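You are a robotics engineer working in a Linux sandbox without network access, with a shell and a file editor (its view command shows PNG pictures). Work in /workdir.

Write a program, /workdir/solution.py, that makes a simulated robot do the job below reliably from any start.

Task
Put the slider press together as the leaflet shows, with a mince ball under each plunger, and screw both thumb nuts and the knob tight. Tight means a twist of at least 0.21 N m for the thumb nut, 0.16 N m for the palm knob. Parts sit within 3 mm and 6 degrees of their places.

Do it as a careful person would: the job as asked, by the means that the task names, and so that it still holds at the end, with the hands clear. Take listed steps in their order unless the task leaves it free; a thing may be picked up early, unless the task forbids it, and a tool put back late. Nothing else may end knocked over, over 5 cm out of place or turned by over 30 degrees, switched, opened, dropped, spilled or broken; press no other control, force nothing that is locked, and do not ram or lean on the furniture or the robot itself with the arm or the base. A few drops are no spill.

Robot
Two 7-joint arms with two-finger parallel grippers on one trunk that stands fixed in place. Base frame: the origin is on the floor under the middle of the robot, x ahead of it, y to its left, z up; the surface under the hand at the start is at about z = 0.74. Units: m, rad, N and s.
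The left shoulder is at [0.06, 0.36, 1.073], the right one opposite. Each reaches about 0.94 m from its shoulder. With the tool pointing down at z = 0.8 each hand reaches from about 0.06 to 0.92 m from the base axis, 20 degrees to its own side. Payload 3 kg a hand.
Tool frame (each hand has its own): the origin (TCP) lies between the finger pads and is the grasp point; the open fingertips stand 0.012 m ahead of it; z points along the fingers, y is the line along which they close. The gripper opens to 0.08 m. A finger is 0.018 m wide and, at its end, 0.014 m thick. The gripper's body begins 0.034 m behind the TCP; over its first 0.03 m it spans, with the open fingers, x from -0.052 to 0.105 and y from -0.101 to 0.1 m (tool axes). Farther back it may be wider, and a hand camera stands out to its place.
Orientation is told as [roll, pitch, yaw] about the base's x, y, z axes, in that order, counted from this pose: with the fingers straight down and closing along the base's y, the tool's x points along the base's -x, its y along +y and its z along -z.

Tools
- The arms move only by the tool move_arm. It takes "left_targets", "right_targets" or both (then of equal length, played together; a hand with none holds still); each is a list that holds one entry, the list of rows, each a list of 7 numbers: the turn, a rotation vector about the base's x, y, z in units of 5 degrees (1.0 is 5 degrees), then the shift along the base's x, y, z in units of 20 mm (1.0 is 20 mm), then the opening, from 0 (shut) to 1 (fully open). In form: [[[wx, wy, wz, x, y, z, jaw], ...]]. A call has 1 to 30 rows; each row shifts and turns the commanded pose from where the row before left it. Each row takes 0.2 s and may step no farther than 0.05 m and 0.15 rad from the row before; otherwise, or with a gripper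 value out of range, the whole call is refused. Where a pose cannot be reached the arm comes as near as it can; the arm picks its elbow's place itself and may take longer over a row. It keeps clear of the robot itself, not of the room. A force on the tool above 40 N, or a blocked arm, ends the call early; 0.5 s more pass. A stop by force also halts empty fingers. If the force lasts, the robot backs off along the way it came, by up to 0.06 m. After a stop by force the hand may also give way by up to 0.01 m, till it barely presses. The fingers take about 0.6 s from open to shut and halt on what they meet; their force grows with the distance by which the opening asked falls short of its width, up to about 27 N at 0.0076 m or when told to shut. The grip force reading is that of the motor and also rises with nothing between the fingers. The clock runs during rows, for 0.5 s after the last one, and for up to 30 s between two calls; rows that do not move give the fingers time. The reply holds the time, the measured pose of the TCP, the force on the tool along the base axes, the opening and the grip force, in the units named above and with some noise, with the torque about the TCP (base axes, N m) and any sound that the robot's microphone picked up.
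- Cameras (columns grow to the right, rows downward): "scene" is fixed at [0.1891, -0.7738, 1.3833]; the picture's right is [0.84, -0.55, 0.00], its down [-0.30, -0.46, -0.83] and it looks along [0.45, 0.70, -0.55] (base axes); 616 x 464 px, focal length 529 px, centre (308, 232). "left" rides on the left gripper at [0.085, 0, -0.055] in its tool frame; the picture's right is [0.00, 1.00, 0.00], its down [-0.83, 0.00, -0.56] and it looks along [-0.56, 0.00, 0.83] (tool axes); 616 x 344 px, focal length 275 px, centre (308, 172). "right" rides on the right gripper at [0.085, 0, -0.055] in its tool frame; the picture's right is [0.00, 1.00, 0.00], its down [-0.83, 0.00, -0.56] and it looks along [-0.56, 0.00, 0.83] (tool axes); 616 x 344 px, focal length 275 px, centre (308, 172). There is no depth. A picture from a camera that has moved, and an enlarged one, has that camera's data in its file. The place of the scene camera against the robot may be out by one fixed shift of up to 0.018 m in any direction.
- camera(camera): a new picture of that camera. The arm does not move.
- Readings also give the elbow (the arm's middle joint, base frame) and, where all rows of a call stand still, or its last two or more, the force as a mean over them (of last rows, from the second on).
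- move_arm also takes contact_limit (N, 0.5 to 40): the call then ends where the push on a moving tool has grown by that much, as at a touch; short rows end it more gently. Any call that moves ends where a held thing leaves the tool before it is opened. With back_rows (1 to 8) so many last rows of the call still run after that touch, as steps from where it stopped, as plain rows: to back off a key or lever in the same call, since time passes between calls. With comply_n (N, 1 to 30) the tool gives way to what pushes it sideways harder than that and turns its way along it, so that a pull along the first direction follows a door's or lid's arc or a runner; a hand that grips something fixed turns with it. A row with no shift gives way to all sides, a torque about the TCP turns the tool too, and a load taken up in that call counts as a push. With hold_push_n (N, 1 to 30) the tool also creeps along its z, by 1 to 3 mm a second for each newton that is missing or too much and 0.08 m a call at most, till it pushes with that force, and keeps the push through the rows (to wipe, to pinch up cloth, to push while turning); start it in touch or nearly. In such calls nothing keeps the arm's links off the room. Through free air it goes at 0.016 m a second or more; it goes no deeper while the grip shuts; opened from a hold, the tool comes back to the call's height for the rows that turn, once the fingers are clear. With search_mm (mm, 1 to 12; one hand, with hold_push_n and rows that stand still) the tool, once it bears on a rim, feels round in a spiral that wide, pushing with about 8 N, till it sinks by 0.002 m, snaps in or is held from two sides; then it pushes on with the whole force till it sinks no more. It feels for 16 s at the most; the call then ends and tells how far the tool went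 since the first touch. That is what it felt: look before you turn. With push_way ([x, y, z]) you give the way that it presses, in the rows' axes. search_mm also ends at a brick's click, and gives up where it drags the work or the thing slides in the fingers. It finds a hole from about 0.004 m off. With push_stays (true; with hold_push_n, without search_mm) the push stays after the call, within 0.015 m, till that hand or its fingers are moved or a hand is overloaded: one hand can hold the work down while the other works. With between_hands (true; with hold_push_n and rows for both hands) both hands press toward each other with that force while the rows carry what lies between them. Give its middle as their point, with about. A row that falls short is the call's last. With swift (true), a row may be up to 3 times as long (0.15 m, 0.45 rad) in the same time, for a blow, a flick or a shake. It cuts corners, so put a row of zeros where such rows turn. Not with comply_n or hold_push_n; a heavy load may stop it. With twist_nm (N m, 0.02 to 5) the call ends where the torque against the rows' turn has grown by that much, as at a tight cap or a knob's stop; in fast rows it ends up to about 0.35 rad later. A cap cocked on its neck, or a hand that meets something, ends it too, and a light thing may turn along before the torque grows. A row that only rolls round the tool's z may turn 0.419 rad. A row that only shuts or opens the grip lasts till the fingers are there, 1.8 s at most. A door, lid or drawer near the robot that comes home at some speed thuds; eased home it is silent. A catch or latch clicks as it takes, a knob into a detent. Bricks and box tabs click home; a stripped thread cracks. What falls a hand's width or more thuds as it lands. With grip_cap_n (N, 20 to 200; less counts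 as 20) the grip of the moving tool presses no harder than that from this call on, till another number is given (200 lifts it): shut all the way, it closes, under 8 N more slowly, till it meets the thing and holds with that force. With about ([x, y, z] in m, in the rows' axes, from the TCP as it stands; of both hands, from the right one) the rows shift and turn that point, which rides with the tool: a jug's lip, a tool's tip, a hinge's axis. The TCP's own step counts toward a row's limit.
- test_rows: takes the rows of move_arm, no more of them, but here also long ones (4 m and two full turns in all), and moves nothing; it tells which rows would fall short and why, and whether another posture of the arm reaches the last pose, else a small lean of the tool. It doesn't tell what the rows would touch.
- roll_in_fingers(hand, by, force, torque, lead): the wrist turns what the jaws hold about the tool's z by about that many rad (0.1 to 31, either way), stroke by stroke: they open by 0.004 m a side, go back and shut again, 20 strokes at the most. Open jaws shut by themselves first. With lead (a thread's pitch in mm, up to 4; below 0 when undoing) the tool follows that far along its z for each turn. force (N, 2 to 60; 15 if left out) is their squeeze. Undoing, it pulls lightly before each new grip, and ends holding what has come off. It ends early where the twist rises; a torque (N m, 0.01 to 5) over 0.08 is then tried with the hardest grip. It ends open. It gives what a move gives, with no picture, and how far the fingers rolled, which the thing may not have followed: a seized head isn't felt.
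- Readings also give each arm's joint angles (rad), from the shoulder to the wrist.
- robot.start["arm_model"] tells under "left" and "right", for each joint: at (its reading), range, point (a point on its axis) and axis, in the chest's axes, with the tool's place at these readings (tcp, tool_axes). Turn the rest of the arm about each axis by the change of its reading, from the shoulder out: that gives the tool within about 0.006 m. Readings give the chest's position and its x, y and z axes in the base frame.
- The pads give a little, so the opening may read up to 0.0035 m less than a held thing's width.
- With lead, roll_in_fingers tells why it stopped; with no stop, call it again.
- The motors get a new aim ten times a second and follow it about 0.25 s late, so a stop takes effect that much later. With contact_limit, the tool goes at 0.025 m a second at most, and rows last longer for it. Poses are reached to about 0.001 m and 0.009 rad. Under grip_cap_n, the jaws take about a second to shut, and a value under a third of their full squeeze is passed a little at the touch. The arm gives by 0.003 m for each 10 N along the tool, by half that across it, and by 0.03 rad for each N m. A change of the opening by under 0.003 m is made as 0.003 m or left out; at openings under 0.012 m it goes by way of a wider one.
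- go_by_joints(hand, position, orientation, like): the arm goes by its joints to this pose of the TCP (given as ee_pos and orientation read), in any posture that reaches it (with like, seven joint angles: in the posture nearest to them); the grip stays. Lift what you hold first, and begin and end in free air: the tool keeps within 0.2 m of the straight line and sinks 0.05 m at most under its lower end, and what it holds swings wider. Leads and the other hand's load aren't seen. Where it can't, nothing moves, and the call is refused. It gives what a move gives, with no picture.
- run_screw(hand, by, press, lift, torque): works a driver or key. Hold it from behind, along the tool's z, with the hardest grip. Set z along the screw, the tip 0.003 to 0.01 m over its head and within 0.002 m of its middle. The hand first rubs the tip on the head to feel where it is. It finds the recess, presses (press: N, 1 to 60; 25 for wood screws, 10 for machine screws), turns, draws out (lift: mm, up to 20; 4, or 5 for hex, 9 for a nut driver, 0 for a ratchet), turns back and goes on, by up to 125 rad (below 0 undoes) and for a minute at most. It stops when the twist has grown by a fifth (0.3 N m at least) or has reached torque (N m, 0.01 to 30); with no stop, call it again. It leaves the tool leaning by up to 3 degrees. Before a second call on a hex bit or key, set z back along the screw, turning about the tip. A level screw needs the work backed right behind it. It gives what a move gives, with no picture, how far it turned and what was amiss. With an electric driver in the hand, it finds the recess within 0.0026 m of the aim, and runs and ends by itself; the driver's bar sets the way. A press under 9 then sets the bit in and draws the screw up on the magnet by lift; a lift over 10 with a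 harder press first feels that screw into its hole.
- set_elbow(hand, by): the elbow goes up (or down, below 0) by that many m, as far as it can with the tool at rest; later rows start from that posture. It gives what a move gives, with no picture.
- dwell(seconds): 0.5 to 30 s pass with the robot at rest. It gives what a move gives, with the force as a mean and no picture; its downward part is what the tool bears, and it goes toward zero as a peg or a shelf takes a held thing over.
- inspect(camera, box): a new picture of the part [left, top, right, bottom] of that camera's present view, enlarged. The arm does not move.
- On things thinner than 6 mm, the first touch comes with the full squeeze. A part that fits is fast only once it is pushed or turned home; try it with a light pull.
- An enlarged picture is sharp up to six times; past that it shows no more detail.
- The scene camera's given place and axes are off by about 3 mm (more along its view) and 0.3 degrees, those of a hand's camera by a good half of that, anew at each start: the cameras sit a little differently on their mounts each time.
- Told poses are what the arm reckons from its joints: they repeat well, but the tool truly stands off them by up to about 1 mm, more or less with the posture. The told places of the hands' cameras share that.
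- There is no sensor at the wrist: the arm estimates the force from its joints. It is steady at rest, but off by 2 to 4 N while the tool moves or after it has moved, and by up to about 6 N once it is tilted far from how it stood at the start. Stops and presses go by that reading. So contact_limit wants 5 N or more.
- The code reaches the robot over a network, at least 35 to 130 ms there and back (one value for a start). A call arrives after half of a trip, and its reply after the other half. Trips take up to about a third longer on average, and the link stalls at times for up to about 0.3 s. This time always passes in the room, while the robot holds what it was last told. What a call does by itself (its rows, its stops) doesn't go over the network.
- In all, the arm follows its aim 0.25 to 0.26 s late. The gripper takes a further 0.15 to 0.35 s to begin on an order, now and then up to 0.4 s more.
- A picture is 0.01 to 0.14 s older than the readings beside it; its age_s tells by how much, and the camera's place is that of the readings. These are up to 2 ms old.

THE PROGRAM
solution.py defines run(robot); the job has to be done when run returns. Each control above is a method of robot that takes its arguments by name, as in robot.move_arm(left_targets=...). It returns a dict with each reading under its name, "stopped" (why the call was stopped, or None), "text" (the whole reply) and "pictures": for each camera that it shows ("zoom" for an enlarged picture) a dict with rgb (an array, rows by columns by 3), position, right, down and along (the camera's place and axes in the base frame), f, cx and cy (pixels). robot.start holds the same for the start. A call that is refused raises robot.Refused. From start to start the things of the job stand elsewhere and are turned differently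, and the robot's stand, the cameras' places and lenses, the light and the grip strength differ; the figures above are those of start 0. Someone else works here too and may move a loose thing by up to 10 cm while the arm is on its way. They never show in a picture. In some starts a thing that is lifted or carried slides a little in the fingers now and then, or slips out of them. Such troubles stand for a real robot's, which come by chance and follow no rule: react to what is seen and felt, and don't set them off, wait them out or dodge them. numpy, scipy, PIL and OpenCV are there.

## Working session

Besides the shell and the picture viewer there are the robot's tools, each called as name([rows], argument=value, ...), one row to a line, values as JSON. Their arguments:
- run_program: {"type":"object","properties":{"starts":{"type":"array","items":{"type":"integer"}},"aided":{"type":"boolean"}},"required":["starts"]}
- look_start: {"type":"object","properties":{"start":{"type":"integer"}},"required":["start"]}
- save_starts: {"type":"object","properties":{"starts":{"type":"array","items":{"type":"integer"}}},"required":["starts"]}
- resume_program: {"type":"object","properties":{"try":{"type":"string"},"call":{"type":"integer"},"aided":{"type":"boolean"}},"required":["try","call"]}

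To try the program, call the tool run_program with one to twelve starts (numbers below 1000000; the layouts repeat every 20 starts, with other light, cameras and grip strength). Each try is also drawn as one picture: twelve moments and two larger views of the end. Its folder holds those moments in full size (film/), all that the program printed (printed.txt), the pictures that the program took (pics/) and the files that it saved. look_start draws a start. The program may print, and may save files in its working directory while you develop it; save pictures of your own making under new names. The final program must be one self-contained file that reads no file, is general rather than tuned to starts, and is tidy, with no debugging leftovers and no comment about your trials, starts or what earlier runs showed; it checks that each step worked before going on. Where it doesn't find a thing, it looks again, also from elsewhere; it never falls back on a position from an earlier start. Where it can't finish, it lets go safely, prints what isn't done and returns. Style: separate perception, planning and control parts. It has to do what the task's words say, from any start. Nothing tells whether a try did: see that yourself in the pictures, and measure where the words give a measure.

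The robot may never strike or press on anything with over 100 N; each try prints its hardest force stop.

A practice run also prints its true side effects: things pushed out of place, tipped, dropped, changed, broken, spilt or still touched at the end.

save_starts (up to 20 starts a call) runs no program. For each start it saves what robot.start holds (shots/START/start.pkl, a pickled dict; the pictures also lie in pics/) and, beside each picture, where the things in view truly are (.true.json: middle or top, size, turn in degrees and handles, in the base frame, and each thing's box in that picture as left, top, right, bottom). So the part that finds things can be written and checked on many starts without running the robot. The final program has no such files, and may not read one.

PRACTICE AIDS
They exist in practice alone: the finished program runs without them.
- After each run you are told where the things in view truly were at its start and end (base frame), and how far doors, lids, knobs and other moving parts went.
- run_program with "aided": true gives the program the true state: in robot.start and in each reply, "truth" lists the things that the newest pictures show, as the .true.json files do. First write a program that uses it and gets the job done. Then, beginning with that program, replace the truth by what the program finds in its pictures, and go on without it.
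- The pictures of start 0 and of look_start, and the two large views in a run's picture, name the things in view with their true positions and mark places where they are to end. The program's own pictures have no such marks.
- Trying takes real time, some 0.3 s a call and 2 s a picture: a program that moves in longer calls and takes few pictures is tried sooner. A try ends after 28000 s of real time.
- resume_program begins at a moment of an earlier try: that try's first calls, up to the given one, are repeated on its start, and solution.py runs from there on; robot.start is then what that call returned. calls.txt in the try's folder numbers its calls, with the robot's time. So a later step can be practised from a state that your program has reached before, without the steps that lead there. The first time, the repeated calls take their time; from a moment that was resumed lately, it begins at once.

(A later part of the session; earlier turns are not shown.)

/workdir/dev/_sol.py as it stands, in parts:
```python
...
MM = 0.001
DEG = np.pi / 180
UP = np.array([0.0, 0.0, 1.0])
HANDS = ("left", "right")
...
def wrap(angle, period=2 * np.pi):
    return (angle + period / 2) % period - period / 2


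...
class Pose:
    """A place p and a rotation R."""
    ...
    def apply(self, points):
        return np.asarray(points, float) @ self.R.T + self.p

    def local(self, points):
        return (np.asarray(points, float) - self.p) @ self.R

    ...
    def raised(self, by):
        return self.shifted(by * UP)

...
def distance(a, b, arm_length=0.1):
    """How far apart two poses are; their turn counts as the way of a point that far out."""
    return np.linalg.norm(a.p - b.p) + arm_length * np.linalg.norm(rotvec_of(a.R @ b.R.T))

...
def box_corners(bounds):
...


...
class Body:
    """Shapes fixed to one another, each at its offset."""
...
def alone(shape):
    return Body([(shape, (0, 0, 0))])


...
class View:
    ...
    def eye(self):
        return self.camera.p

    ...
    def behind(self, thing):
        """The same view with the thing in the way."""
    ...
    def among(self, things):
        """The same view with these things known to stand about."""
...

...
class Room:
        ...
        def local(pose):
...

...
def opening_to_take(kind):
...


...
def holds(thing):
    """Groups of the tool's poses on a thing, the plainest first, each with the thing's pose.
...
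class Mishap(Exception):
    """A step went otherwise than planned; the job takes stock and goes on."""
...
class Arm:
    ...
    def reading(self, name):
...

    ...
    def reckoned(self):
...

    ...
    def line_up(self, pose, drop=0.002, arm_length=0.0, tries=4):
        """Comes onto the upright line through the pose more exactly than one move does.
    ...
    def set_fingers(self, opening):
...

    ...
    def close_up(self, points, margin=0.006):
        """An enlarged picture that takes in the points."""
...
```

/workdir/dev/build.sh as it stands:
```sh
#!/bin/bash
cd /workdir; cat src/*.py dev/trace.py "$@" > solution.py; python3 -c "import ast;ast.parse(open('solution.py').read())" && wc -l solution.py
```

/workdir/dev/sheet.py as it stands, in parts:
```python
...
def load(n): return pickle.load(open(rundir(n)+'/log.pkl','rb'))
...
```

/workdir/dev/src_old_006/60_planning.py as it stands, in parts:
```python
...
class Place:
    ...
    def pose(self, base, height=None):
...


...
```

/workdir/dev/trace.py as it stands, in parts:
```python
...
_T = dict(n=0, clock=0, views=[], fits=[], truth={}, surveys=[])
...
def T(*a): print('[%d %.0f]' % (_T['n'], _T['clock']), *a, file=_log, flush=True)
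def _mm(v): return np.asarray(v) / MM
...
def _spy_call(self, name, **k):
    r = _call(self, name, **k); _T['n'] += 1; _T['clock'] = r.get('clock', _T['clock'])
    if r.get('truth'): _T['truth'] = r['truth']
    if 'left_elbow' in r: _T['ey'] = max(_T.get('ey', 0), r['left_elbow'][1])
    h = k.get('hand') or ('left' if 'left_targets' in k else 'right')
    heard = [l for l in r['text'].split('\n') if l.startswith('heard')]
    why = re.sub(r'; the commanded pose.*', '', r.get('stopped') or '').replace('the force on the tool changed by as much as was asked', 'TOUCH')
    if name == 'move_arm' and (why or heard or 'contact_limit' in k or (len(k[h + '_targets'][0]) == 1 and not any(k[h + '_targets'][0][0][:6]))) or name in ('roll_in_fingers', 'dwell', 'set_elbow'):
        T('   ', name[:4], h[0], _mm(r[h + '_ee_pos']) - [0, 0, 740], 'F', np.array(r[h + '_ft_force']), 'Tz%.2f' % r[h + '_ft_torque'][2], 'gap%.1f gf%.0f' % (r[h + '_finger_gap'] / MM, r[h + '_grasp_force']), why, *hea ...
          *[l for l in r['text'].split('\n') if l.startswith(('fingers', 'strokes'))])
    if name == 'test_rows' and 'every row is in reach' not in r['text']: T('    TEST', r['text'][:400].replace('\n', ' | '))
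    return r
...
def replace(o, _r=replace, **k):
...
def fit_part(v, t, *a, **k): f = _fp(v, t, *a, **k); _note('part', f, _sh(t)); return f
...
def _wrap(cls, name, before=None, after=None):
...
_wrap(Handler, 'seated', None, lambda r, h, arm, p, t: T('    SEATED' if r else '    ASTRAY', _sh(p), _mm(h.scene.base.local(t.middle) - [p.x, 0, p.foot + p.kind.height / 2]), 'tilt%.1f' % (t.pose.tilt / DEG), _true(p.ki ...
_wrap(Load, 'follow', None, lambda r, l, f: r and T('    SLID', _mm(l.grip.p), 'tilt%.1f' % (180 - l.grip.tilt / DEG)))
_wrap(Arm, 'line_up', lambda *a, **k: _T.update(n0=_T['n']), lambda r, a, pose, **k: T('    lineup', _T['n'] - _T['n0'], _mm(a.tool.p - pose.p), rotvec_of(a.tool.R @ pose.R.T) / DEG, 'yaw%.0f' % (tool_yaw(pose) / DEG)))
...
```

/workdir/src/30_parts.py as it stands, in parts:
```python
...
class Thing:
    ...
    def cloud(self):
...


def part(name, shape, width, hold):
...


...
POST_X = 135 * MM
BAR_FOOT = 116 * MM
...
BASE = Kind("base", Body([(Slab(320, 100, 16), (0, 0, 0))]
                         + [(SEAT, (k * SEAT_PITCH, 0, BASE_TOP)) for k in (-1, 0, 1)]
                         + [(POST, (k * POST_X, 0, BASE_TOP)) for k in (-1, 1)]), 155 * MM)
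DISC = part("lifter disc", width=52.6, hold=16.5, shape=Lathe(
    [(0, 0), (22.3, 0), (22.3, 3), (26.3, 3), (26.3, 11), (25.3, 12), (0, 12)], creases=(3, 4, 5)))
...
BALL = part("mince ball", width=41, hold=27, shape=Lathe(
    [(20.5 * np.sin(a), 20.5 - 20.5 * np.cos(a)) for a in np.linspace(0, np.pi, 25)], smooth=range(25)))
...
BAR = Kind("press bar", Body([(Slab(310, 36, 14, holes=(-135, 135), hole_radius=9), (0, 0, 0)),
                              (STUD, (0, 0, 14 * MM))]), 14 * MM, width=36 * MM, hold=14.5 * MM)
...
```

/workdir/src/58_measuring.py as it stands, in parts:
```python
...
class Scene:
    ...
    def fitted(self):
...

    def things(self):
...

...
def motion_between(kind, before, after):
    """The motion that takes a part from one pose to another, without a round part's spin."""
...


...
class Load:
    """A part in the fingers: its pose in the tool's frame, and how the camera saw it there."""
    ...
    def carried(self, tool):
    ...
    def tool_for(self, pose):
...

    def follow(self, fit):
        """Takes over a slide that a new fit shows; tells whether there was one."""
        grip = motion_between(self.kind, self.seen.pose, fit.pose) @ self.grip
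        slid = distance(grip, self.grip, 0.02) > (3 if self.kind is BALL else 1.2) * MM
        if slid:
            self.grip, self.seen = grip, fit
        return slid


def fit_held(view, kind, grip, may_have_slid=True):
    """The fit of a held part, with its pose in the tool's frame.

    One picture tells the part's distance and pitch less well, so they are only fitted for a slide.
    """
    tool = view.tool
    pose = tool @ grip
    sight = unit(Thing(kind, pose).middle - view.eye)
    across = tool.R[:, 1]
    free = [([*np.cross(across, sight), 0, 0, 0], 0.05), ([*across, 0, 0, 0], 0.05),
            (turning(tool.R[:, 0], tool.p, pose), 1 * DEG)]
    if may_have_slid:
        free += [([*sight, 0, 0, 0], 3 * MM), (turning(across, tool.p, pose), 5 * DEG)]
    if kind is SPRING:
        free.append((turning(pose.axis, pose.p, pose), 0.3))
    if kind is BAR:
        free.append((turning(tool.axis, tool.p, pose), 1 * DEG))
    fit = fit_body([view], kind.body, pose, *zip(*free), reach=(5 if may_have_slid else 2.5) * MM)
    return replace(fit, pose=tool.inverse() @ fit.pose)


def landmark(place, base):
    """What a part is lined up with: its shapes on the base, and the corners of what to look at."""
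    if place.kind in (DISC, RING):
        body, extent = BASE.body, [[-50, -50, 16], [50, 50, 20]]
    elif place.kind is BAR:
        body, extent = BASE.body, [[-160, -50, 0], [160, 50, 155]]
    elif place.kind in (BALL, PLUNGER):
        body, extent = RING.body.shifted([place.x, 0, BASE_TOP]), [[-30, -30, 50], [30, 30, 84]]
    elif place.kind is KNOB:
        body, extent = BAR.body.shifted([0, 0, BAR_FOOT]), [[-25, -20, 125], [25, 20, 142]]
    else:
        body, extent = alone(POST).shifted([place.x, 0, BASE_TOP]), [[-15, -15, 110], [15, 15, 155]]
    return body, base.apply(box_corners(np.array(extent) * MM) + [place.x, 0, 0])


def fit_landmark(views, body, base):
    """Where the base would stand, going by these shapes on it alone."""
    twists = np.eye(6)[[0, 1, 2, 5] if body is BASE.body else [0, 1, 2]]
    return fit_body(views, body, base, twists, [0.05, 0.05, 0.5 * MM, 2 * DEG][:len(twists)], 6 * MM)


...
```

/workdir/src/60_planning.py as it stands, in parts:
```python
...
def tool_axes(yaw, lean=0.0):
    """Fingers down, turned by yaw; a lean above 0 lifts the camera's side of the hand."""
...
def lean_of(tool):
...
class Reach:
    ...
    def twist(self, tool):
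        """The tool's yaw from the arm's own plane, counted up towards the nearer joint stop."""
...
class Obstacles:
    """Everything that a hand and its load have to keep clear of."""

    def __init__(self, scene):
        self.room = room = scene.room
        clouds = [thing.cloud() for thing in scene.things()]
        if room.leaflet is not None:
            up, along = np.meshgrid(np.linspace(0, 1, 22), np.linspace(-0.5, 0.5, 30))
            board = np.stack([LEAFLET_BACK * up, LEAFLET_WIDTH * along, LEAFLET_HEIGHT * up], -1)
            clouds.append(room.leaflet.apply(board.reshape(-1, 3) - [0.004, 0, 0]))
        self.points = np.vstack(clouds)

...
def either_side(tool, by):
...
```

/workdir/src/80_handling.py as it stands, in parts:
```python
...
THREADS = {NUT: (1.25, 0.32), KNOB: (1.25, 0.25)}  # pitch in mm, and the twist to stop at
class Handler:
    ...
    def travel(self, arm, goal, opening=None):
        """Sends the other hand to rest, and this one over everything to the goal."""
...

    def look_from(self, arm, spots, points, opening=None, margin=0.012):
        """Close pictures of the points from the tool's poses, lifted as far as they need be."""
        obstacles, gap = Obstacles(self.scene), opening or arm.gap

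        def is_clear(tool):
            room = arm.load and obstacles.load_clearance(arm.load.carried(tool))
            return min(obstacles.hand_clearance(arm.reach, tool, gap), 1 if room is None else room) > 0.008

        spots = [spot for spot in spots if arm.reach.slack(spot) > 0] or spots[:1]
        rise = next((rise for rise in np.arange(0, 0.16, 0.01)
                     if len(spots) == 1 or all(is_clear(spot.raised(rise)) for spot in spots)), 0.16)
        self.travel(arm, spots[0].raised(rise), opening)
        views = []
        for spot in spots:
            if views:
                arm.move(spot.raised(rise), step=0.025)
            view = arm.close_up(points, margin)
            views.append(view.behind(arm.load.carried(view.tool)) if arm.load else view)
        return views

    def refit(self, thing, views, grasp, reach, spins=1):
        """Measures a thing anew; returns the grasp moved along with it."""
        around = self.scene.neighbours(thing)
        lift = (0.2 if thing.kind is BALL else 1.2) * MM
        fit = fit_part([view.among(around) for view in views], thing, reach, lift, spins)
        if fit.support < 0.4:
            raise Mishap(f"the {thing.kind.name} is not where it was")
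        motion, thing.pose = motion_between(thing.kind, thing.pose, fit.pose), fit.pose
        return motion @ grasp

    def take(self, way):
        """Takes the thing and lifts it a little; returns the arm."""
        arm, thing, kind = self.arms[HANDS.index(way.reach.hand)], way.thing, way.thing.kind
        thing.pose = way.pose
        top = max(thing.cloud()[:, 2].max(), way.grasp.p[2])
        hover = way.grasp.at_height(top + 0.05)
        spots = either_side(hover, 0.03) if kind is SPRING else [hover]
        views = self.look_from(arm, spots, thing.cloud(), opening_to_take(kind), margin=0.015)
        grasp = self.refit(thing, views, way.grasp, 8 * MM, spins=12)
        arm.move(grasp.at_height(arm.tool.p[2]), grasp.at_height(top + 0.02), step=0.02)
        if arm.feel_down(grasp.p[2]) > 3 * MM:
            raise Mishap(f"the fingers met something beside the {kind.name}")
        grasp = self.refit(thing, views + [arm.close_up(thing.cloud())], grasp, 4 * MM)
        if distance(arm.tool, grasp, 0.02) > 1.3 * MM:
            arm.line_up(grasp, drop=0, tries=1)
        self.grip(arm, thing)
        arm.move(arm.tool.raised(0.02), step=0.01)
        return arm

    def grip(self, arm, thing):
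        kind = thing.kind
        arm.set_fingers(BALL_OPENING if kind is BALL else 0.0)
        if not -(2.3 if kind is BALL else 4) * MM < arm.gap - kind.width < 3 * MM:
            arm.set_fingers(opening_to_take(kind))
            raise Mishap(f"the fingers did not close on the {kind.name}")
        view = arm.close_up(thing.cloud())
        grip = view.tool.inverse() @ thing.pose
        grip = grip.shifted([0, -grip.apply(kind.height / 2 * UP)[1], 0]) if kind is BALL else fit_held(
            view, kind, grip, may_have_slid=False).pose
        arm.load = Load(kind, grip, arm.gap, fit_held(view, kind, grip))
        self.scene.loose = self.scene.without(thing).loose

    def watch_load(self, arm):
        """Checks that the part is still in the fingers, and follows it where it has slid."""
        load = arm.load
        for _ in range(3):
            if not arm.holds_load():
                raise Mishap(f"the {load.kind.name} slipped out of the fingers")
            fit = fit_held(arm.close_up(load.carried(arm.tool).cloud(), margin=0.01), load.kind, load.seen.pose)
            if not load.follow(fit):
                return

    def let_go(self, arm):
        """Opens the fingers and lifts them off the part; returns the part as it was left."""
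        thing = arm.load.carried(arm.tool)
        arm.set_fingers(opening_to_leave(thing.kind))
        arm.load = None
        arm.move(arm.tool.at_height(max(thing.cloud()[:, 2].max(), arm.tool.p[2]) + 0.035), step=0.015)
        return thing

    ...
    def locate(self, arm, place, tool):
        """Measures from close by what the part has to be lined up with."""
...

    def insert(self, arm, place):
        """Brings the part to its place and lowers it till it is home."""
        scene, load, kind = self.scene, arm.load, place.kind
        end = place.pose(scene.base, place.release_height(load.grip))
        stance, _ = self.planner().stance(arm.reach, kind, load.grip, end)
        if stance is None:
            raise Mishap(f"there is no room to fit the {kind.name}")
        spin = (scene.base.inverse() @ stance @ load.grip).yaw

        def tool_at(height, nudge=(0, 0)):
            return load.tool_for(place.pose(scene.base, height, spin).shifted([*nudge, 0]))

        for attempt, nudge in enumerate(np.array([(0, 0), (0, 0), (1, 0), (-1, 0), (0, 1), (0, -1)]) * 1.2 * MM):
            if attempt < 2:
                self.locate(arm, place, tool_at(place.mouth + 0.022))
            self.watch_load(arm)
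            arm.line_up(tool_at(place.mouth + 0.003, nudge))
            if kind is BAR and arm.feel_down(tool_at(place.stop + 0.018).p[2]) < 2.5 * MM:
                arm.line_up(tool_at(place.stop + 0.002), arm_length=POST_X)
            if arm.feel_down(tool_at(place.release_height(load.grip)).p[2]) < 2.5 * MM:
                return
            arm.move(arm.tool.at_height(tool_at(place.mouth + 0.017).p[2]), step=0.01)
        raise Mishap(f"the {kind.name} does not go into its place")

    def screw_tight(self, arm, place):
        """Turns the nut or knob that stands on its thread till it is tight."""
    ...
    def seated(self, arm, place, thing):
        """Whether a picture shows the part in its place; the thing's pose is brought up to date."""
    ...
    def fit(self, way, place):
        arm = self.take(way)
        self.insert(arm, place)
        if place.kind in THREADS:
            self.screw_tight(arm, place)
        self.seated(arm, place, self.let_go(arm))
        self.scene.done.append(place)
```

```bash
cd /workdir && python3 - <<'EOF'
def sub(fn, a, b, cnt=1):
    s=open(fn).read(); assert a in s, (fn,a); open(fn,'w').write(s.replace(a,b,cnt))
# overhang
sub('src/60_planning.py','''        clouds = [thing.cloud() for thing in scene.things()]
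''','''        clouds = [thing.cloud() for thing in scene.things()]
        clouds += [thing.cloud()[::3] - depth * UP for thing in scene.fitted() if thing.kind is BAR
                   for depth in np.arange(0.012, BAR_FOOT, 0.012)]
''')
sub('src/60_planning.py','"""Everything that a hand and its load have to keep clear of."""','"""Everything that a hand and its load have to keep clear of; hands cannot get under the bar."""')
# slide detection
s=open('src/58_measuring.py').read()
a=s.index('    def follow(self, fit):'); b=s.index('def fit_held')
s=s[:a]+'''    def follow(self, view):
        """Takes over a slide that the picture shows; tells whether there was one."""
        fit = fit_held(view, self.kind, self.seen.pose, may_have_slid=False)
        shift = distance(motion_between(self.kind, self.seen.pose, fit.pose) @ self.grip, self.grip, 0.02)
        if shift < (3 if self.kind is BALL else 0.7) * MM and fit.support > 0.75 * self.seen.support:
            return False
        fit = fit_held(view, self.kind, self.seen.pose)
        self.grip, self.seen = motion_between(self.kind, self.seen.pose, fit.pose) @ self.grip, fit
        return True


'''+s[b:]
s=s.replace('''    elif place.kind is BAR:
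        body, extent = BASE.body, [[-160, -50, 0], [160, 50, 155]]
''','')
s=s.replace('''def fit_landmark(views, body, base):
    """Where the base would stand, going by these shapes on it alone."""
    twists = np.eye(6)[[0, 1, 2, 5] if body is BASE.body else [0, 1, 2]]
''','''def fit_landmark(views, body, base):
    """Where the base would stand, going by these shapes on it alone."""
    twists = np.eye(6)[[0, 1, 2, 5] if np.ptp(body.cloud[:, 0]) > 2 * POST_X else [0, 1, 2]]
''')
open('src/58_measuring.py','w').write(s)
sub('src/30_parts.py','''DISC = part(''','''POSTS = Body(BASE.body.members[-2:])
DISC = part(''')

s=open('src/80_handling.py').read()
s=s.replace('''            fit = fit_held(arm.close_up(load.carried(arm.tool).cloud(), margin=0.01), load.kind, load.seen.pose)
            if not load.follow(fit):
''','''            if not load.follow(arm.close_up(load.carried(arm.tool).cloud(), margin=0.01)):
''')
s=s.replace("arm.load = Load(kind, grip, arm.gap, fit_held(view, kind, grip))","arm.load = Load(kind, grip, arm.gap, fit_held(view, kind, grip, may_have_slid=False))")
s=s.replace('''        if fit.support < 0.4:
            raise Mishap(f"the {thing.kind.name} is not where it was")''','''        if fit.support < (0.25 if thing.kind is BALL else 0.4):
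            raise Mishap(f"the {thing.kind.name} is not where it was")''')
s=s.replace('''    def look_from(self, arm, spots, points, opening=None, margin=0.012):
        """Close pictures of the points from the tool's poses, lifted as far as they need be."""''','''    def look_from(self, arm, spots, *clouds, opening=None, margin=0.012):
        """Close pictures of the clouds from the tool's poses, lifted as far as they need be."""''')
s=s.replace('''            view = arm.close_up(points, margin)
            views.append(view.behind(arm.load.carried(view.tool)) if arm.load else view)
        return views
''','''            views += [arm.close_up(points, margin) for points in clouds]
        return [view.behind(arm.load.carried(view.tool)) if arm.load else view for view in views]
''')
s=s.replace("thing.cloud(), opening_to_take(kind), margin=0.015)","thing.cloud(), opening=opening_to_take(kind), margin=0.015)")
s=s.replace('''    def insert(self, arm, place):''','''    def locate_posts(self, arm):
        """Measures the base by the tops of both posts; returns the pictures."""
        scene = self.scene
        across = scene.base.yaw + np.pi / 2
        middle = Pose(scene.base.apply((BASE.height + 0.075) * UP), tool_axes(wrap(across, np.pi)))
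        tops = [scene.base.apply(box_corners(np.array([[x - 0.02, -0.02, 0.125], [x + 0.02, 0.02, BASE.height]])))
                for x in (-POST_X, POST_X)]
        views = self.look_from(arm, either_side(middle, 0.05), *tops, margin=0.004)
        fit = fit_landmark([view.among(scene.fitted()) for view in views], POSTS, scene.base)
        if fit.support < 0.35:
            raise Mishap("the posts are not where they were")
        scene.base = fit.pose
        return views

    def centre_bar(self, arm, place, bar):
        """Shifts the bar till both posts stand in the middle of its holes, as the bushes need."""
        scene = self.scene
        for _ in range(4):
            views = [view.among([Thing(BASE, scene.base)]) for view in self.locate_posts(arm)]
            fit = fit_part(views, Thing(BAR, bar.pose), 5 * MM)
            if fit.support < 0.4:
                raise Mishap("the press bar does not show on the posts")
            bar.pose = fit.pose
            holes = scene.base.local(bar.pose.apply([[-POST_X, 0, 0], [POST_X, 0, 0]]))
            if np.hypot(np.abs(holes[:, 0]) - POST_X, holes[:, 1]).max() < 1.0 * MM:
                return
            home = place.pose(scene.base, spin=np.pi * (holes[0, 0] > 0))
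            grasp = min((tool for _, tools in holds(bar) for tool in tools if lean_of(tool) < 5 * DEG),
                        key=lambda tool: abs(arm.reach.twist(tool) + 30 * DEG))
            self.travel(arm, grasp.raised(0.05), opening_to_take(BAR))
            arm.line_up(grasp, drop=0, arm_length=POST_X)
            self.grip(arm, bar)
            arm.line_up(arm.load.tool_for(home.raised(1.5 * MM)), drop=0, arm_length=POST_X)
            bar = self.let_go(arm)

    def insert(self, arm, place):''')
s=s.replace('''            if attempt < 2:
                self.locate(arm, place, tool_at(place.mouth + 0.022))
''','''            if kind is BAR:
                self.travel(arm, tool_at(place.mouth + 0.017))
            elif attempt < 2:
                self.locate(arm, place, tool_at(place.mouth + 0.022))
''')
s=s.replace('''        arm = self.take(way)
        self.insert(arm, place)
        if place.kind in THREADS:
            self.screw_tight(arm, place)
        self.seated(arm, place, self.let_go(arm))
        self.scene.done.append(place)
''','''        arm = self.arms[HANDS.index(way.reach.hand)]
        if place.kind is BAR:
            self.locate_posts(arm)
        self.take(way)
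        self.insert(arm, place)
        if place.kind in THREADS:
            self.screw_tight(arm, place)
        thing = self.let_go(arm)
        self.seated(arm, place, thing)
        self.scene.done.append(place)
        if place.kind is BAR:
            self.centre_bar(arm, place, thing)
''')
open('src/80_handling.py','w').write(s)
sub('src/90_job.py','''                arm.load = None
''','''                arm.set_fingers(opening_to_take(arm.load.kind))
                arm.load = None
''')
sub('dev/trace.py',"_wrap(Load, 'follow', None, lambda r, l, f:","_wrap(Arm, 'arrived', None, lambda r, a, end, stopped: r or stopped or T('    SHORT', a.hand, _mm(a.reckoned.p - end.p), 'q', np.array(a.reading('joint angles')), _T['text']))\n_wrap(Load, 'follow', None, lambda r, l, f:")
sub('dev/trace.py',"    if r.get('truth')","    _T['text'] = ' | '.join(l for l in r['text'].split('\\n') if not re.match(r'(left|right)_|chest|clock|stopped', l))[:300]\n    if r.get('truth')")
EOF
dev/build.sh; python3 - <<'EOF'
import pickle
d=pickle.load(open('/workdir/shots/0/start.pkl','rb')); print(list(d.keys())); print(d['arm_model']['left'])
EOF
python3 -c "
import json;d=json.load(open('/workdir/shots/0/pics/000_scene.true.json'));print(d[:2] if isinstance(d,list) else d)" 2>&1 | cut -c1-900
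```

```text
2088 solution.py
['stopped', 'text', 'clock', 'left_ee_pos', 'left_orientation', 'left_ft_force', 'left_ft_torque', 'left_finger_gap', 'left_grasp_force', 'left_joint angles', 'left_elbow', 'right_ee_pos', 'right_orientation', 'right_ft_force', 'right_ft_torque', 'right_finger_gap', 'right_grasp_force', 'right_joint angles', 'right_elbow', 'chest position', 'chest axes', 'pictures', 'arm_model']
{'at': [0.11292, -0.18675, 0.09058, 2.4288, 0.02164, 0.89919, 0.18937], 'range': [[-2.86234, 2.86234], [-1.72788, 1.72788], [-2.86234, 2.86234], [0.10472, 3.03687], [-2.86234, 2.86234], [-0.57596, 3.12414], [-3.64774, 2.07694]], 'point': [[0.06, 0.36, 0.0], [0.06, 0.36, 0.0], [0.0017, 0.3666, 0.3105], [0.0811, 0.3501, 0.3258], [0.4264, 0.2824, 0.1513], [0.4264, 0.2824, 0.1513], [0.5128, 0.2659, 0.0443]], 'axis': [[0.0, 0.0, -1.0], [0.1127, 0.9936, 0.0], [0.1845, -0.0209, -0.9826], [0.2005, 0.9795, 0.0168], [-0.7688, 0.1467, 0.6225], [0.1873, 0.9823, -0.0002], [0.0004, 0.0001, 1.0]], 'slides': [False, False, False, False, False, False, False], 'tcp': [0.5128, 0.2659, -0.0557], 'tool_axes': [[-1.0, -0.001, 0.0004], [-0.001, 1.0, -0.0001], [-0.0004, -0.0001, -1.0]]}
{'time_s': 0.0, 'things': [{'name': 'press base', 'centre': [0.583, -0.089, 0.817], 'size': [0.32, 0.1, 0.155], 'yaw': -89.0, 'tilt': 0, 'foot_top_z': [0.74, 0.895], 'box': [221, 183, 354, 343]}, {'name': 'lifter disc', 'centre': [0.37, -0.113, 0.746], 'size': [0.053, 0.053, 0.012], 'yaw': -137.0, 'tilt': 0, 'foot_top_z': [0.74, 0.752], 'box': [164, 319, 196, 345]}, {'name': 'mould ring', 'centre': [0.701, -0.091, 0.773], 'size': [0.06, 0.06, 0.066], 'yaw': 113.0, 'tilt': 0, 'foot_top_z': [0.74, 0.806], 'box': [318, 228, 349, 272]}, {'name': 'mince ball', 'centre': [0.393, -0.319, 0.76], 'size': [0.041, 0.041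, 0.041], 'yaw': -161.0, 'tilt': 0, 'foot_top_z': [0.74, 0.781], 'box': [235, 390, 264, 421]}, {'name': 'plunger', 'centre': [0.638, 0.255, 0.761], 'size': [0.052, 0.052, 0.041], 'yaw': -70.0, 'tilt': 0, 'foot_top_z': [0.74, 0.781], 'box': [217, 183, 237, 205]}, {'name': 'lifter disc
```

run_program(starts=[0,3,4,13,14,15], aided=true)

```text
start 0: the program ran to its end; ended at 1192 s after 968 calls; force stops 0; side effects: none; picture: runs/012_start0/film.png
truly, at the start (base frame, m): press base middle [0.583, -0.089, 0.817], turned -89.0 degrees; lifter disc middle [0.37, -0.113, 0.746], turned -137.0 degrees; mould ring middle [0.701, -0.091, 0.773], turned 113.0 degrees; mince ball middle [0.393, -0.319, 0.76], turned -161.0 degrees; plunger middle [0.638, 0.255, 0.761], turned -70.0 degrees; lifter disc middle [0.408, 0.423, 0.746], turned 173.0 degrees; mould ring middle [0.614, 0.141, 0.773], turned -178.0 degrees; mince ball middle [0.571, -0.452, 0.766], turned -55.0 degrees; plunger middle [0.687, 0.111, 0.761], turned 86.0 degrees; lifter disc middle [0.423, 0.311, 0.746], turned 36.0 degrees; mould ring middle [0.754, 0.254, 0.773], turned -163.0 degrees; mince ball middle [0.708, -0.216, 0.76], turned 104.0 degrees; plunger middle [0.665, 0.379, 0.761], turned -107.0 degrees; press bar middle [0.452, -0.042, 0.753], turned -86.0 degrees; press spring middle [0.759, -0.438, 0.789], turned -14.0 degrees; guide bush middle [0.47, -0.262, 0.75], turned -72.0 degrees
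truly, at the end (base frame, m): press base middle [0.584, -0.061, 0.817], turned -89.0 degrees; mould ring middle [0.587, -0.141, 0.791], turned 148.0 degrees; plunger middle [0.585, -0.061, 0.831], turned -99.0 degrees; mould ring middle [0.582, 0.019, 0.791], turned 176.0 degrees; plunger middle [0.586, -0.14, 0.831], turned 71.0 degrees; mould ring middle [0.584, -0.061, 0.791], turned 170.0 degrees; plunger middle [0.583, 0.019, 0.831], turned -166.0 degrees; press bar middle [0.648, -0.085, 0.817], turned -118.0 degrees; press spring middle [0.582, 0.076, 0.807], turned 31.0 degrees; guide bush middle [0.67, -0.229, 0.75], turned -14.0 degrees; press spring middle [0.587, -0.198, 0.807], turned 179.0 degrees; guide bush middle [0.581, 0.074, 0.866], turned -65.0 degrees; thumb nut middle [0.378, 0.028, 0.748], turned 57.0 degrees; thumb nut middle [0.371, 0.095, 0.748], turned 147.0 degrees; palm knob middle [0.415, -0.236, 0.761], turned 67.0 degrees; mince plate middle [0.503, -0.443, 0.747], turned 91.0 degrees
Looking again: the place for the guide bush is not where it was.
Looking again: the place for the guide bush is not where it was.
Looking again: the base was not found.
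Looking again: the guide bush does not go into its place.
Looking again: the guide bush does not go into its place.
Looking again: the guide bush does not go into its place.
Looking again: the guide bush does not go into its place.
Looking again: the guide bush does not go into its place.
Not fitted: 1 x guide bush, 2 x thumb nut, 1 x palm knob

start 3: the program ran to its end; ended at 267 s after 189 calls; force stops 0; side effects: none; picture: runs/012_start3/film.png
truly, at the start (base frame, m): press base middle [0.634, -0.055, 0.817], turned -95.0 degrees; lifter disc middle [0.402, 0.205, 0.746], turned 114.0 degrees; mould ring middle [0.777, 0.237, 0.773], turned -82.0 degrees; mince ball middle [0.603, -0.522, 0.76], turned -116.0 degrees; plunger middle [0.772, 0.001, 0.761], turned -176.0 degrees; lifter disc middle [0.548, 0.272, 0.746], turned 47.0 degrees; mould ring middle [0.779, 0.397, 0.773], turned 113.0 degrees; mince ball middle [0.497, -0.362, 0.766], turned 45.0 degrees; plunger middle [0.642, 0.228, 0.761], turned 33.0 degrees; lifter disc middle [0.463, 0.349, 0.746], turned 98.0 degrees; mould ring middle [0.602, 0.472, 0.773], turned -136.0 degrees; mince ball middle [0.391, -0.159, 0.76], turned 65.0 degrees; plunger middle [0.459, 0.129, 0.761], turned -91.0 degrees; press bar middle [0.517, -0.077, 0.753], turned -86.0 degrees; press spring middle [0.741, -0.132, 0.789], turned 115.0 degrees; guide bush middle [0.444, -0.008, 0.75], turned 43.0 degrees
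truly, at the end (base frame, m): press base middle [0.634, -0.055, 0.817], turned -95.0 degrees; lifter disc middle [0.642, 0.025, 0.764], turned -175.0 degrees; mould ring middle [0.777, 0.237, 0.773], turned -82.0 degrees; mince ball middle [0.603, -0.522, 0.76], turned -116.0 degrees; plunger middle [0.772, 0.001, 0.761], turned -176.0 degrees; lifter disc middle [0.634, -0.055, 0.764], turned 19.0 degrees; mould ring middle [0.779, 0.397, 0.773], turned 113.0 degrees; mince ball middle [0.497, -0.362, 0.766], turned 45.0 degrees; plunger middle [0.642, 0.228, 0.761], turned 33.0 degrees; lifter disc middle [0.626, -0.135, 0.764], turned 40.0 degrees; mould ring middle [0.602, 0.472, 0.773], turned -136.0 degrees; mince ball middle [0.391, -0.159, 0.76], turned 65.0 degrees; plunger middle [0.459, 0.129, 0.761], turned -91.0 degrees; press bar middle [0.517, -0.077, 0.753], turned -86.0 degrees; press spring middle [0.741, -0.132, 0.789], turned 115.0 degrees; guide bush middle [0.444, -0.008, 0.75], turned 43.0 degrees
Looking again: the left arm did not get where it was sent.
Looking again: no lifter disc was found.
Looking again: no lifter disc was found.
Looking again: no lifter disc was found.
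Looking again: no lifter disc was found.
Not fitted: 1 x lifter disc, 3 x mould ring, 3 x mince ball, 3 x plunger, 2 x spring, 1 x press bar, 2 x guide bush, 2 x thumb nut, 1 x palm knob

start 4: the program ran to its end; ended at 183 s after 139 calls; force stops 0; side effects: none; picture: runs/012_start4/film.png
truly, at the start (base frame, m): press base middle [0.637, -0.138, 0.817], turned -85.0 degrees; lifter disc middle [0.742, 0.182, 0.746], turned 122.0 degrees; mould ring middle [0.773, -0.09, 0.773], turned -7.0 degrees; mince ball middle [0.78, -0.318, 0.76], turned -17.0 degrees; plunger middle [0.518, 0.34, 0.761], turned -165.0 degrees; lifter disc middle [0.755, 0.061, 0.746], turned -148.0 degrees; mould ring middle [0.404, 0.186, 0.773], turned -173.0 degrees; mince ball middle [0.784, -0.53, 0.76], turned -96.0 degrees; plunger middle [0.682, 0.274, 0.761], turned 163.0 degrees; lifter disc middle [0.556, 0.153, 0.746], turned -129.0 degrees; mould ring middle [0.764, 0.322, 0.773], turned 86.0 degrees; mince ball middle [0.62, -0.606, 0.76], turned -165.0 degrees; plunger middle [0.443, 0.001, 0.761], turned 105.0 degrees; press bar middle [0.525, -0.13, 0.753], turned -93.0 degrees; press spring middle [0.874, -0.406, 0.789], turned -139.0 degrees; guide bush middle [0.396, -0.265, 0.75], turned 177.0 degrees
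truly, at the end (base frame, m): press base middle [0.637, -0.138, 0.817], turned -85.0 degrees; lifter disc middle [0.742, 0.182, 0.746], turned 122.0 degrees; mould ring middle [0.773, -0.09, 0.773], turned -7.0 degrees; mince ball middle [0.78, -0.318, 0.76], turned -17.0 degrees; plunger middle [0.518, 0.34, 0.761], turned -165.0 degrees; lifter disc middle [0.755, 0.061, 0.746], turned -148.0 degrees; mould ring middle [0.404, 0.186, 0.773], turned -173.0 degrees; mince ball middle [0.784, -0.53, 0.76], turned -96.0 degrees; plunger middle [0.682, 0.274, 0.761], turned 163.0 degrees; lifter disc middle [0.556, 0.153, 0.746], turned -129.0 degrees; mould ring middle [0.764, 0.322, 0.773], turned 86.0 degrees; mince ball middle [0.62, -0.606, 0.76], turned -165.0 degrees; plunger middle [0.443, 0.001, 0.761], turned 105.0 degrees; press bar middle [0.525, -0.13, 0.753], turned -93.0 degrees; press spring middle [0.874, -0.406, 0.789], turned -139.0 degrees; guide bush middle [0.396, -0.265, 0.75], turned 177.0 degrees
Looking again: the left arm did not get where it was sent.
Looking again: the left arm did not get where it was sent.
Looking again: the left arm did not get where it was sent.
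Looking again: the left arm did not get where it was sent.
Looking again: the left arm did not get where it was sent.
Not fitted: 3 x lifter disc, 3 x mould ring, 3 x mince ball, 3 x plunger, 2 x spring, 1 x press bar, 2 x guide bush, 2 x thumb nut, 1 x palm knob

start 13: the program ran to its end; ended at 881 s after 676 calls; force stops 1, the hardest at 40 N; side effects: none; picture: runs/012_start13/film.png
truly, at the start (base frame, m): press base middle [0.643, -0.06, 0.817], turned -95.0 degrees; lifter disc middle [0.442, -0.001, 0.746], turned -66.0 degrees; mould ring middle [0.769, -0.13, 0.773], turned 63.0 degrees; mince ball middle [0.524, -0.32, 0.765], turned -101.0 degrees; plunger middle [0.72, 0.314, 0.761], turned -166.0 degrees; lifter disc middle [0.518, 0.17, 0.746], turned 137.0 degrees; mould ring middle [0.686, 0.167, 0.773], turned 67.0 degrees; mince ball middle [0.42, -0.406, 0.76], turned 125.0 degrees; plunger middle [0.496, 0.32, 0.761], turned 8.0 degrees; lifter disc middle [0.598, 0.459, 0.746], turned -113.0 degrees; mould ring middle [0.811, 0.42, 0.773], turned 117.0 degrees; mince ball middle [0.632, -0.386, 0.765], turned -5.0 degrees; plunger middle [0.398, 0.259, 0.761], turned 95.0 degrees; press bar middle [0.516, -0.038, 0.753], turned 92.0 degrees; press spring middle [0.374, -0.227, 0.789], turned 10.0 degrees; guide bush middle [0.442, 0.131, 0.75], turned -35.0 degrees
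truly, at the end (base frame, m): press base middle [0.643, -0.06, 0.817], turned -95.0 degrees; mould ring middle [0.636, -0.14, 0.791], turned 103.0 degrees; plunger middle [0.636, -0.14, 0.831], turned -103.0 degrees; mould ring middle [0.643, -0.06, 0.791], turned 17.0 degrees; plunger middle [0.643, -0.061, 0.831], turned -19.0 degrees; mould ring middle [0.651, 0.02, 0.791], turned 44.0 degrees; plunger middle [0.651, 0.019, 0.831], turned 46.0 degrees; press bar middle [0.641, -0.061, 0.869], turned 85.0 degrees; press spring middle [0.632, -0.195, 0.807], turned 1.0 degrees; guide bush middle [0.442, 0.131, 0.75], turned -35.0 degrees; press spring middle [0.654, 0.074, 0.807], turned 62.0 degrees; guide bush middle [0.729, -0.191, 0.75], turned 39.0 degrees; thumb nut middle [0.421, -0.079, 0.748], turned 130.0 degrees; thumb nut middle [0.498, -0.228, 0.748], turned 4.0 degrees; palm knob middle [0.42, -0.304, 0.761], turned -24.0 degrees; mince plate middle [0.575, -0.365, 0.747], turned 88.0 degrees
Looking again: the guide bush does not go into its place.
Looking again: the base was not found.
Looking again: the guide bush does not go into its place.
Looking again: the base was not found.
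Looking again: the base was not found.
Not fitted: 2 x guide bush, 2 x thumb nut, 1 x palm knob

start 14: the program ran to its end; ended at 623 s after 471 calls; force stops 0; side effects: none; picture: runs/012_start14/film.png
truly, at the start (base frame, m): press base middle [0.458, -0.123, 0.817], turned -89.0 degrees; lifter disc middle [0.617, -0.007, 0.746], turned 49.0 degrees; mould ring middle [0.408, 0.126, 0.773], turned -12.0 degrees; mince ball middle [0.673, -0.418, 0.76], turned 14.0 degrees; plunger middle [0.543, 0.133, 0.761], turned -63.0 degrees; lifter disc middle [0.305, 0.12, 0.746], turned -111.0 degrees; mould ring middle [0.274, -0.002, 0.773], turned -125.0 degrees; mince ball middle [0.323, -0.483, 0.76], turned 18.0 degrees; plunger middle [0.328, 0.353, 0.761], turned -44.0 degrees; lifter disc middle [0.372, 0.251, 0.746], turned 39.0 degrees; mould ring middle [0.511, 0.282, 0.773], turned -178.0 degrees; mince ball middle [0.288, -0.353, 0.76], turned 91.0 degrees; plunger middle [0.521, 0.406, 0.761], turned -98.0 degrees; press bar middle [0.37, -0.1, 0.753], turned -90.0 degrees; press spring middle [0.6, -0.157, 0.789], turned 5.0 degrees; guide bush middle [0.255, -0.13, 0.75], turned 65.0 degrees
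truly, at the end (base frame, m): press base middle [0.458, -0.123, 0.817], turned -89.0 degrees; mould ring middle [0.458, -0.123, 0.791], turned -34.0 degrees; plunger middle [0.461, -0.203, 0.831], turned -47.0 degrees; mould ring middle [0.46, -0.203, 0.791], turned -124.0 degrees; plunger middle [0.457, -0.122, 0.831], turned 77.0 degrees; mould ring middle [0.456, -0.043, 0.791], turned 132.0 degrees; plunger middle [0.455, -0.042, 0.831], turned -165.0 degrees; press bar middle [0.37, -0.1, 0.753], turned -90.0 degrees; press spring middle [0.461, -0.258, 0.807], turned 0.0 degrees; guide bush middle [0.255, -0.13, 0.75], turned 65.0 degrees; press spring middle [0.455, 0.011, 0.807], turned 157.0 degrees; guide bush middle [0.234, -0.315, 0.75], turned -2.0 degrees; thumb nut middle [0.316, -0.169, 0.748], turned 36.0 degrees; thumb nut middle [0.549, -0.189, 0.748], turned -10.0 degrees; palm knob middle [0.289, -0.237, 0.761], turned 14.0 degrees; mince plate middle [0.415, -0.4, 0.747], turned 90.0 degrees
Looking again: no hand can bring a press bar to its place.
Looking again: no hand can bring a press bar to its place.
Looking again: the base was not found.
Looking again: the base was not found.
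Looking again: no hand can bring a press bar to its place.
Not fitted: 1 x press bar, 2 x guide bush, 2 x thumb nut, 1 x palm knob

start 15: the program ran to its end; ended at 753 s after 584 calls; force stops 0; side effects: none; picture: runs/012_start15/film.png
truly, at the start (base frame, m): press base middle [0.571, -0.006, 0.817], turned -88.0 degrees; lifter disc middle [0.405, 0.437, 0.746], turned 29.0 degrees; mould ring middle [0.706, 0.111, 0.773], turned 176.0 degrees; mince ball middle [0.38, -0.382, 0.76], turned -88.0 degrees; plunger middle [0.682, 0.194, 0.761], turned 98.0 degrees; lifter disc middle [0.383, 0.309, 0.746], turned -147.0 degrees; mould ring middle [0.812, 0.427, 0.773], turned 132.0 degrees; mince ball middle [0.579, -0.335, 0.765], turned 136.0 degrees; plunger middle [0.727, 0.293, 0.761], turned 28.0 degrees; lifter disc middle [0.475, 0.28, 0.746], turned 143.0 degrees; mould ring middle [0.52, 0.498, 0.773], turned 31.0 degrees; mince ball middle [0.577, -0.267, 0.766], turned -85.0 degrees; plunger middle [0.532, 0.376, 0.761], turned 64.0 degrees; press bar middle [0.476, -0.033, 0.753], turned -88.0 degrees; press spring middle [0.73, -0.315, 0.789], turned -170.0 degrees; guide bush middle [0.316, -0.043, 0.75], turned -58.0 degrees
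truly, at the end (base frame, m): press base middle [0.571, -0.006, 0.817], turned -88.0 degrees; mould ring middle [0.571, -0.005, 0.791], turned 164.0 degrees; plunger middle [0.571, -0.006, 0.831], turned 78.0 degrees; mould ring middle [0.569, 0.074, 0.791], turned 66.0 degrees; plunger middle [0.569, 0.073, 0.831], turned -22.0 degrees; mould ring middle [0.574, -0.087, 0.791], turned -35.0 degrees; plunger middle [0.574, -0.088, 0.831], turned 12.0 degrees; press bar middle [0.468, 0.21, 0.753], turned -88.0 degrees; press spring middle [0.576, -0.141, 0.807], turned -160.0 degrees; guide bush middle [0.316, -0.043, 0.75], turned -58.0 degrees; press spring middle [0.664, -0.155, 0.753], turned -39.0 degrees; guide bush middle [0.553, 0.261, 0.75], turned -74.0 degrees; thumb nut middle [0.383, -0.189, 0.748], turned 118.0 degrees; thumb nut middle [0.695, -0.18, 0.748], turned -114.0 degrees; mince plate middle [0.521, -0.308, 0.747], turned 91.0 degrees
Looking again: the lifter disc is not where it was.
Looking again: the fingers did not close on the mince ball.
Looking again: the fingers did not close on the mince ball.
Looking again: the left arm did not get where it was sent.
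Looking again: no hand can bring a spring to its place.
Looking again: no hand can bring a spring to its place.
Looking again: no hand can bring a spring to its place.
Looking again: no hand can bring a spring to its place.
Looking again: no hand can bring a spring to its place.
Not fitted: 1 x spring, 1 x press bar, 2 x guide bush, 2 x thumb nut, 1 x palm knob
```

```bash
cd /workdir; cat > dev/ev.sh <<'EOF'
#!/bin/bash
# events of all starts of a run
for d in /workdir/runs/$1_start*; do echo "== $(basename $d)"; grep -E "left the tool|SLID|thud|MISHAP|ASTRAY|TAKE|PUTDOWN|SHORT|passed its limit|Traceback" $d/trace.txt | sed 's/stopped in //; s/  */ /g; s/F \[[^]]*\] Tz[-0-9.]* //' | cut -c1-${3:-150} | awk '/TAKE/{t=$0;next}{if(t!=""){print t;t=""} print}' | head -${2:-14}; done
EOF
chmod +x dev/ev.sh; dev/ev.sh 012 12 | grep -v PUTDOWN; grep -m2 SHORT runs/012_start4/trace.txt
```

```text
== 012_start0
[115 161] TAKE bar left [452.1 -42.4 740. ] yaw-86 lean0
[436 538] TAKE bush left [430.7 213. 740. ] yaw-22 lean0
[459 562] MISHAP the place for the guide bush is not where it was
[488 594] TAKE bush left [490.7 9.8 740. ] yaw7 lean0
[503 618] MISHAP the place for the guide bush is not where it was
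[534 652] MISHAP the base was not found
[576 706] TAKE bush right [ 469.5 -262.1 740. ] yaw7 lean0
[612 745] SLID [ 0.4 -0. 24.7] tilt3.8
[635 770] MISHAP the guide bush does not go into its place
== 012_start13
[43 66] TAKE disc left [516.4 169.9 740. ] yaw-52 lean0
[60 99] SLID [-0.1 -0.2 20.8] tilt0.4
[119 172] TAKE bar left [516.7 -37.9 740. ] yaw-89 lean0
[135 193] move l [511.7 109.5 14.1] gap35.7 gf34 row 6 (left hand): the force on the tool passed its limit at 40 N (the readings are from after the st
[207 287] TAKE ball right [ 632.3 -384.5 745. ] yaw-0 lean0
[223 309] SLID [ 0.1 -0. 30. ] tilt0.1
[461 599] TAKE bush right [766.8 -34.7 740. ] yaw142 lean0
[518 675] MISHAP the guide bush does not go into its place
[522 683] SLID [-1.2 -0.1 24.9] tilt3.6
[551 717] MISHAP the base was not found
== 012_start14
[113 168] TAKE ring left [407.4 128. 740. ] yaw-30 lean0
[131 192] SLID [-0.8 -0.2 58.7] tilt0.4
[361 481] TAKE spring right [ 600.6 -157.2 740. ] yaw23 lean0
[388 514] MISHAP no hand can bring a press bar to its place
[409 543] MISHAP no hand can bring a press bar to its place
[430 574] MISHAP the base was not found
[451 599] MISHAP the base was not found
[471 622] MISHAP no hand can bring a press bar to its place
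== 012_start15
[67 101] TAKE disc left [475.3 282. 740. ] yaw-7 lean0
[70 107] MISHAP the lifter disc is not where it was
[91 129] TAKE disc left [405.3 439.1 740. ] yaw15 lean0
[108 159] SLID [-2.2 0. 18.1] tilt1.2
[115 165] TAKE disc left [469.8 332.6 740. ] yaw-7 lean0
[132 184] SLID [-0.8 0. 22.1] tilt0.4
[142 193] TAKE bar left [476.1 -31.2 740. ] yaw-88 lean0
[257 325] TAKE ball right [ 579. -335. 745.1] yaw-38 lean0
[266 338] move r [ 577.4 -336. 31.8] gap38.4 gf3 row 1 (right hand): the held thing left the tool
[267 339] MISHAP the fingers did not close on the mince ball
[289 364] TAKE ball right [ 577.9 -266.5 747.5] yaw38 lean0
== 012_start3
[93 133] TAKE disc left [399.9 203.6 740. ] yaw-22 lean0
[106 150] move l [636.5 25.4 128.4] gap0.0 gf5 row 16 (left hand): the held thing left the tool heard: thud
[106 150] MISHAP the left arm did not get where it was sent
[128 175] MISHAP no lifter disc was found
[148 205] MISHAP no lifter disc was found
[168 234] MISHAP no lifter disc was found
[189 266] MISHAP no lifter disc was found
== 012_start4
[28 34] SHORT left [-18. -20.4 -6.6] q [0.6 1.2 0.2 0.5 0. 1.6 1. ] left hand out of reach, approached as far as the arm can: row 9 (row 9: the arm is
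[28 34] MISHAP the left arm did not get where it was sent
[55 69] SHORT left [-18. -17.5 -4.9] q [0.6 1.2 0.3 0.4 0. 1.7 1. ] left hand out of reach, approached as far as the arm can: row 9 (row 9: the arm is
[55 69] MISHAP the left arm did not get where it was sent
[83 106] SHORT left [-16.7 -19.1 -3.9] q [ 0.6 1.2 0.3 0.4 -0.1 1.7 1. ] left hand out of reach, approached as far as the arm can: row 9 (row 9: the a
[83 106] MISHAP the left arm did not get where it was sent
[111 145] SHORT left [-16.4 -17.5 -4.5] q [ 0.6 1.2 0.4 0.5 -0.1 1.7 1. ] left hand out of reach, approached as far as the arm can: row 9 (row 9: the 
[111 145] MISHAP the left arm did not get where it was sent
[139 183] SHORT left [-18.4 -21.3 -6.3] q [0.6 1.2 0.3 0.4 0. 1.7 1. ] left hand out of reach, approached as far as the arm can: row 9 (row 9: the arm
[139 183] MISHAP the left arm did not get where it was sent
[28 34]     SHORT left [-18.  -20.4  -6.6] q [0.6 1.2 0.2 0.5 0.  1.6 1. ] left hand out of reach, approached as far as the arm can: row 9 (row 9: the arm is stretched; short by 0.006 m and 0.07 rad) | left joints allow a turn about the tool's z of: [4.712, -1.047]
[55 69]     SHORT left [-18.  -17.5  -4.9] q [0.6 1.2 0.3 0.4 0.  1.7 1. ] left hand out of reach, approached as far as the arm can: row 9 (row 9: the arm is stretched; short by 0.005 m and 0.052 rad) | left joints allow a turn about the tool's z of: [4.712, -1.047]
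```

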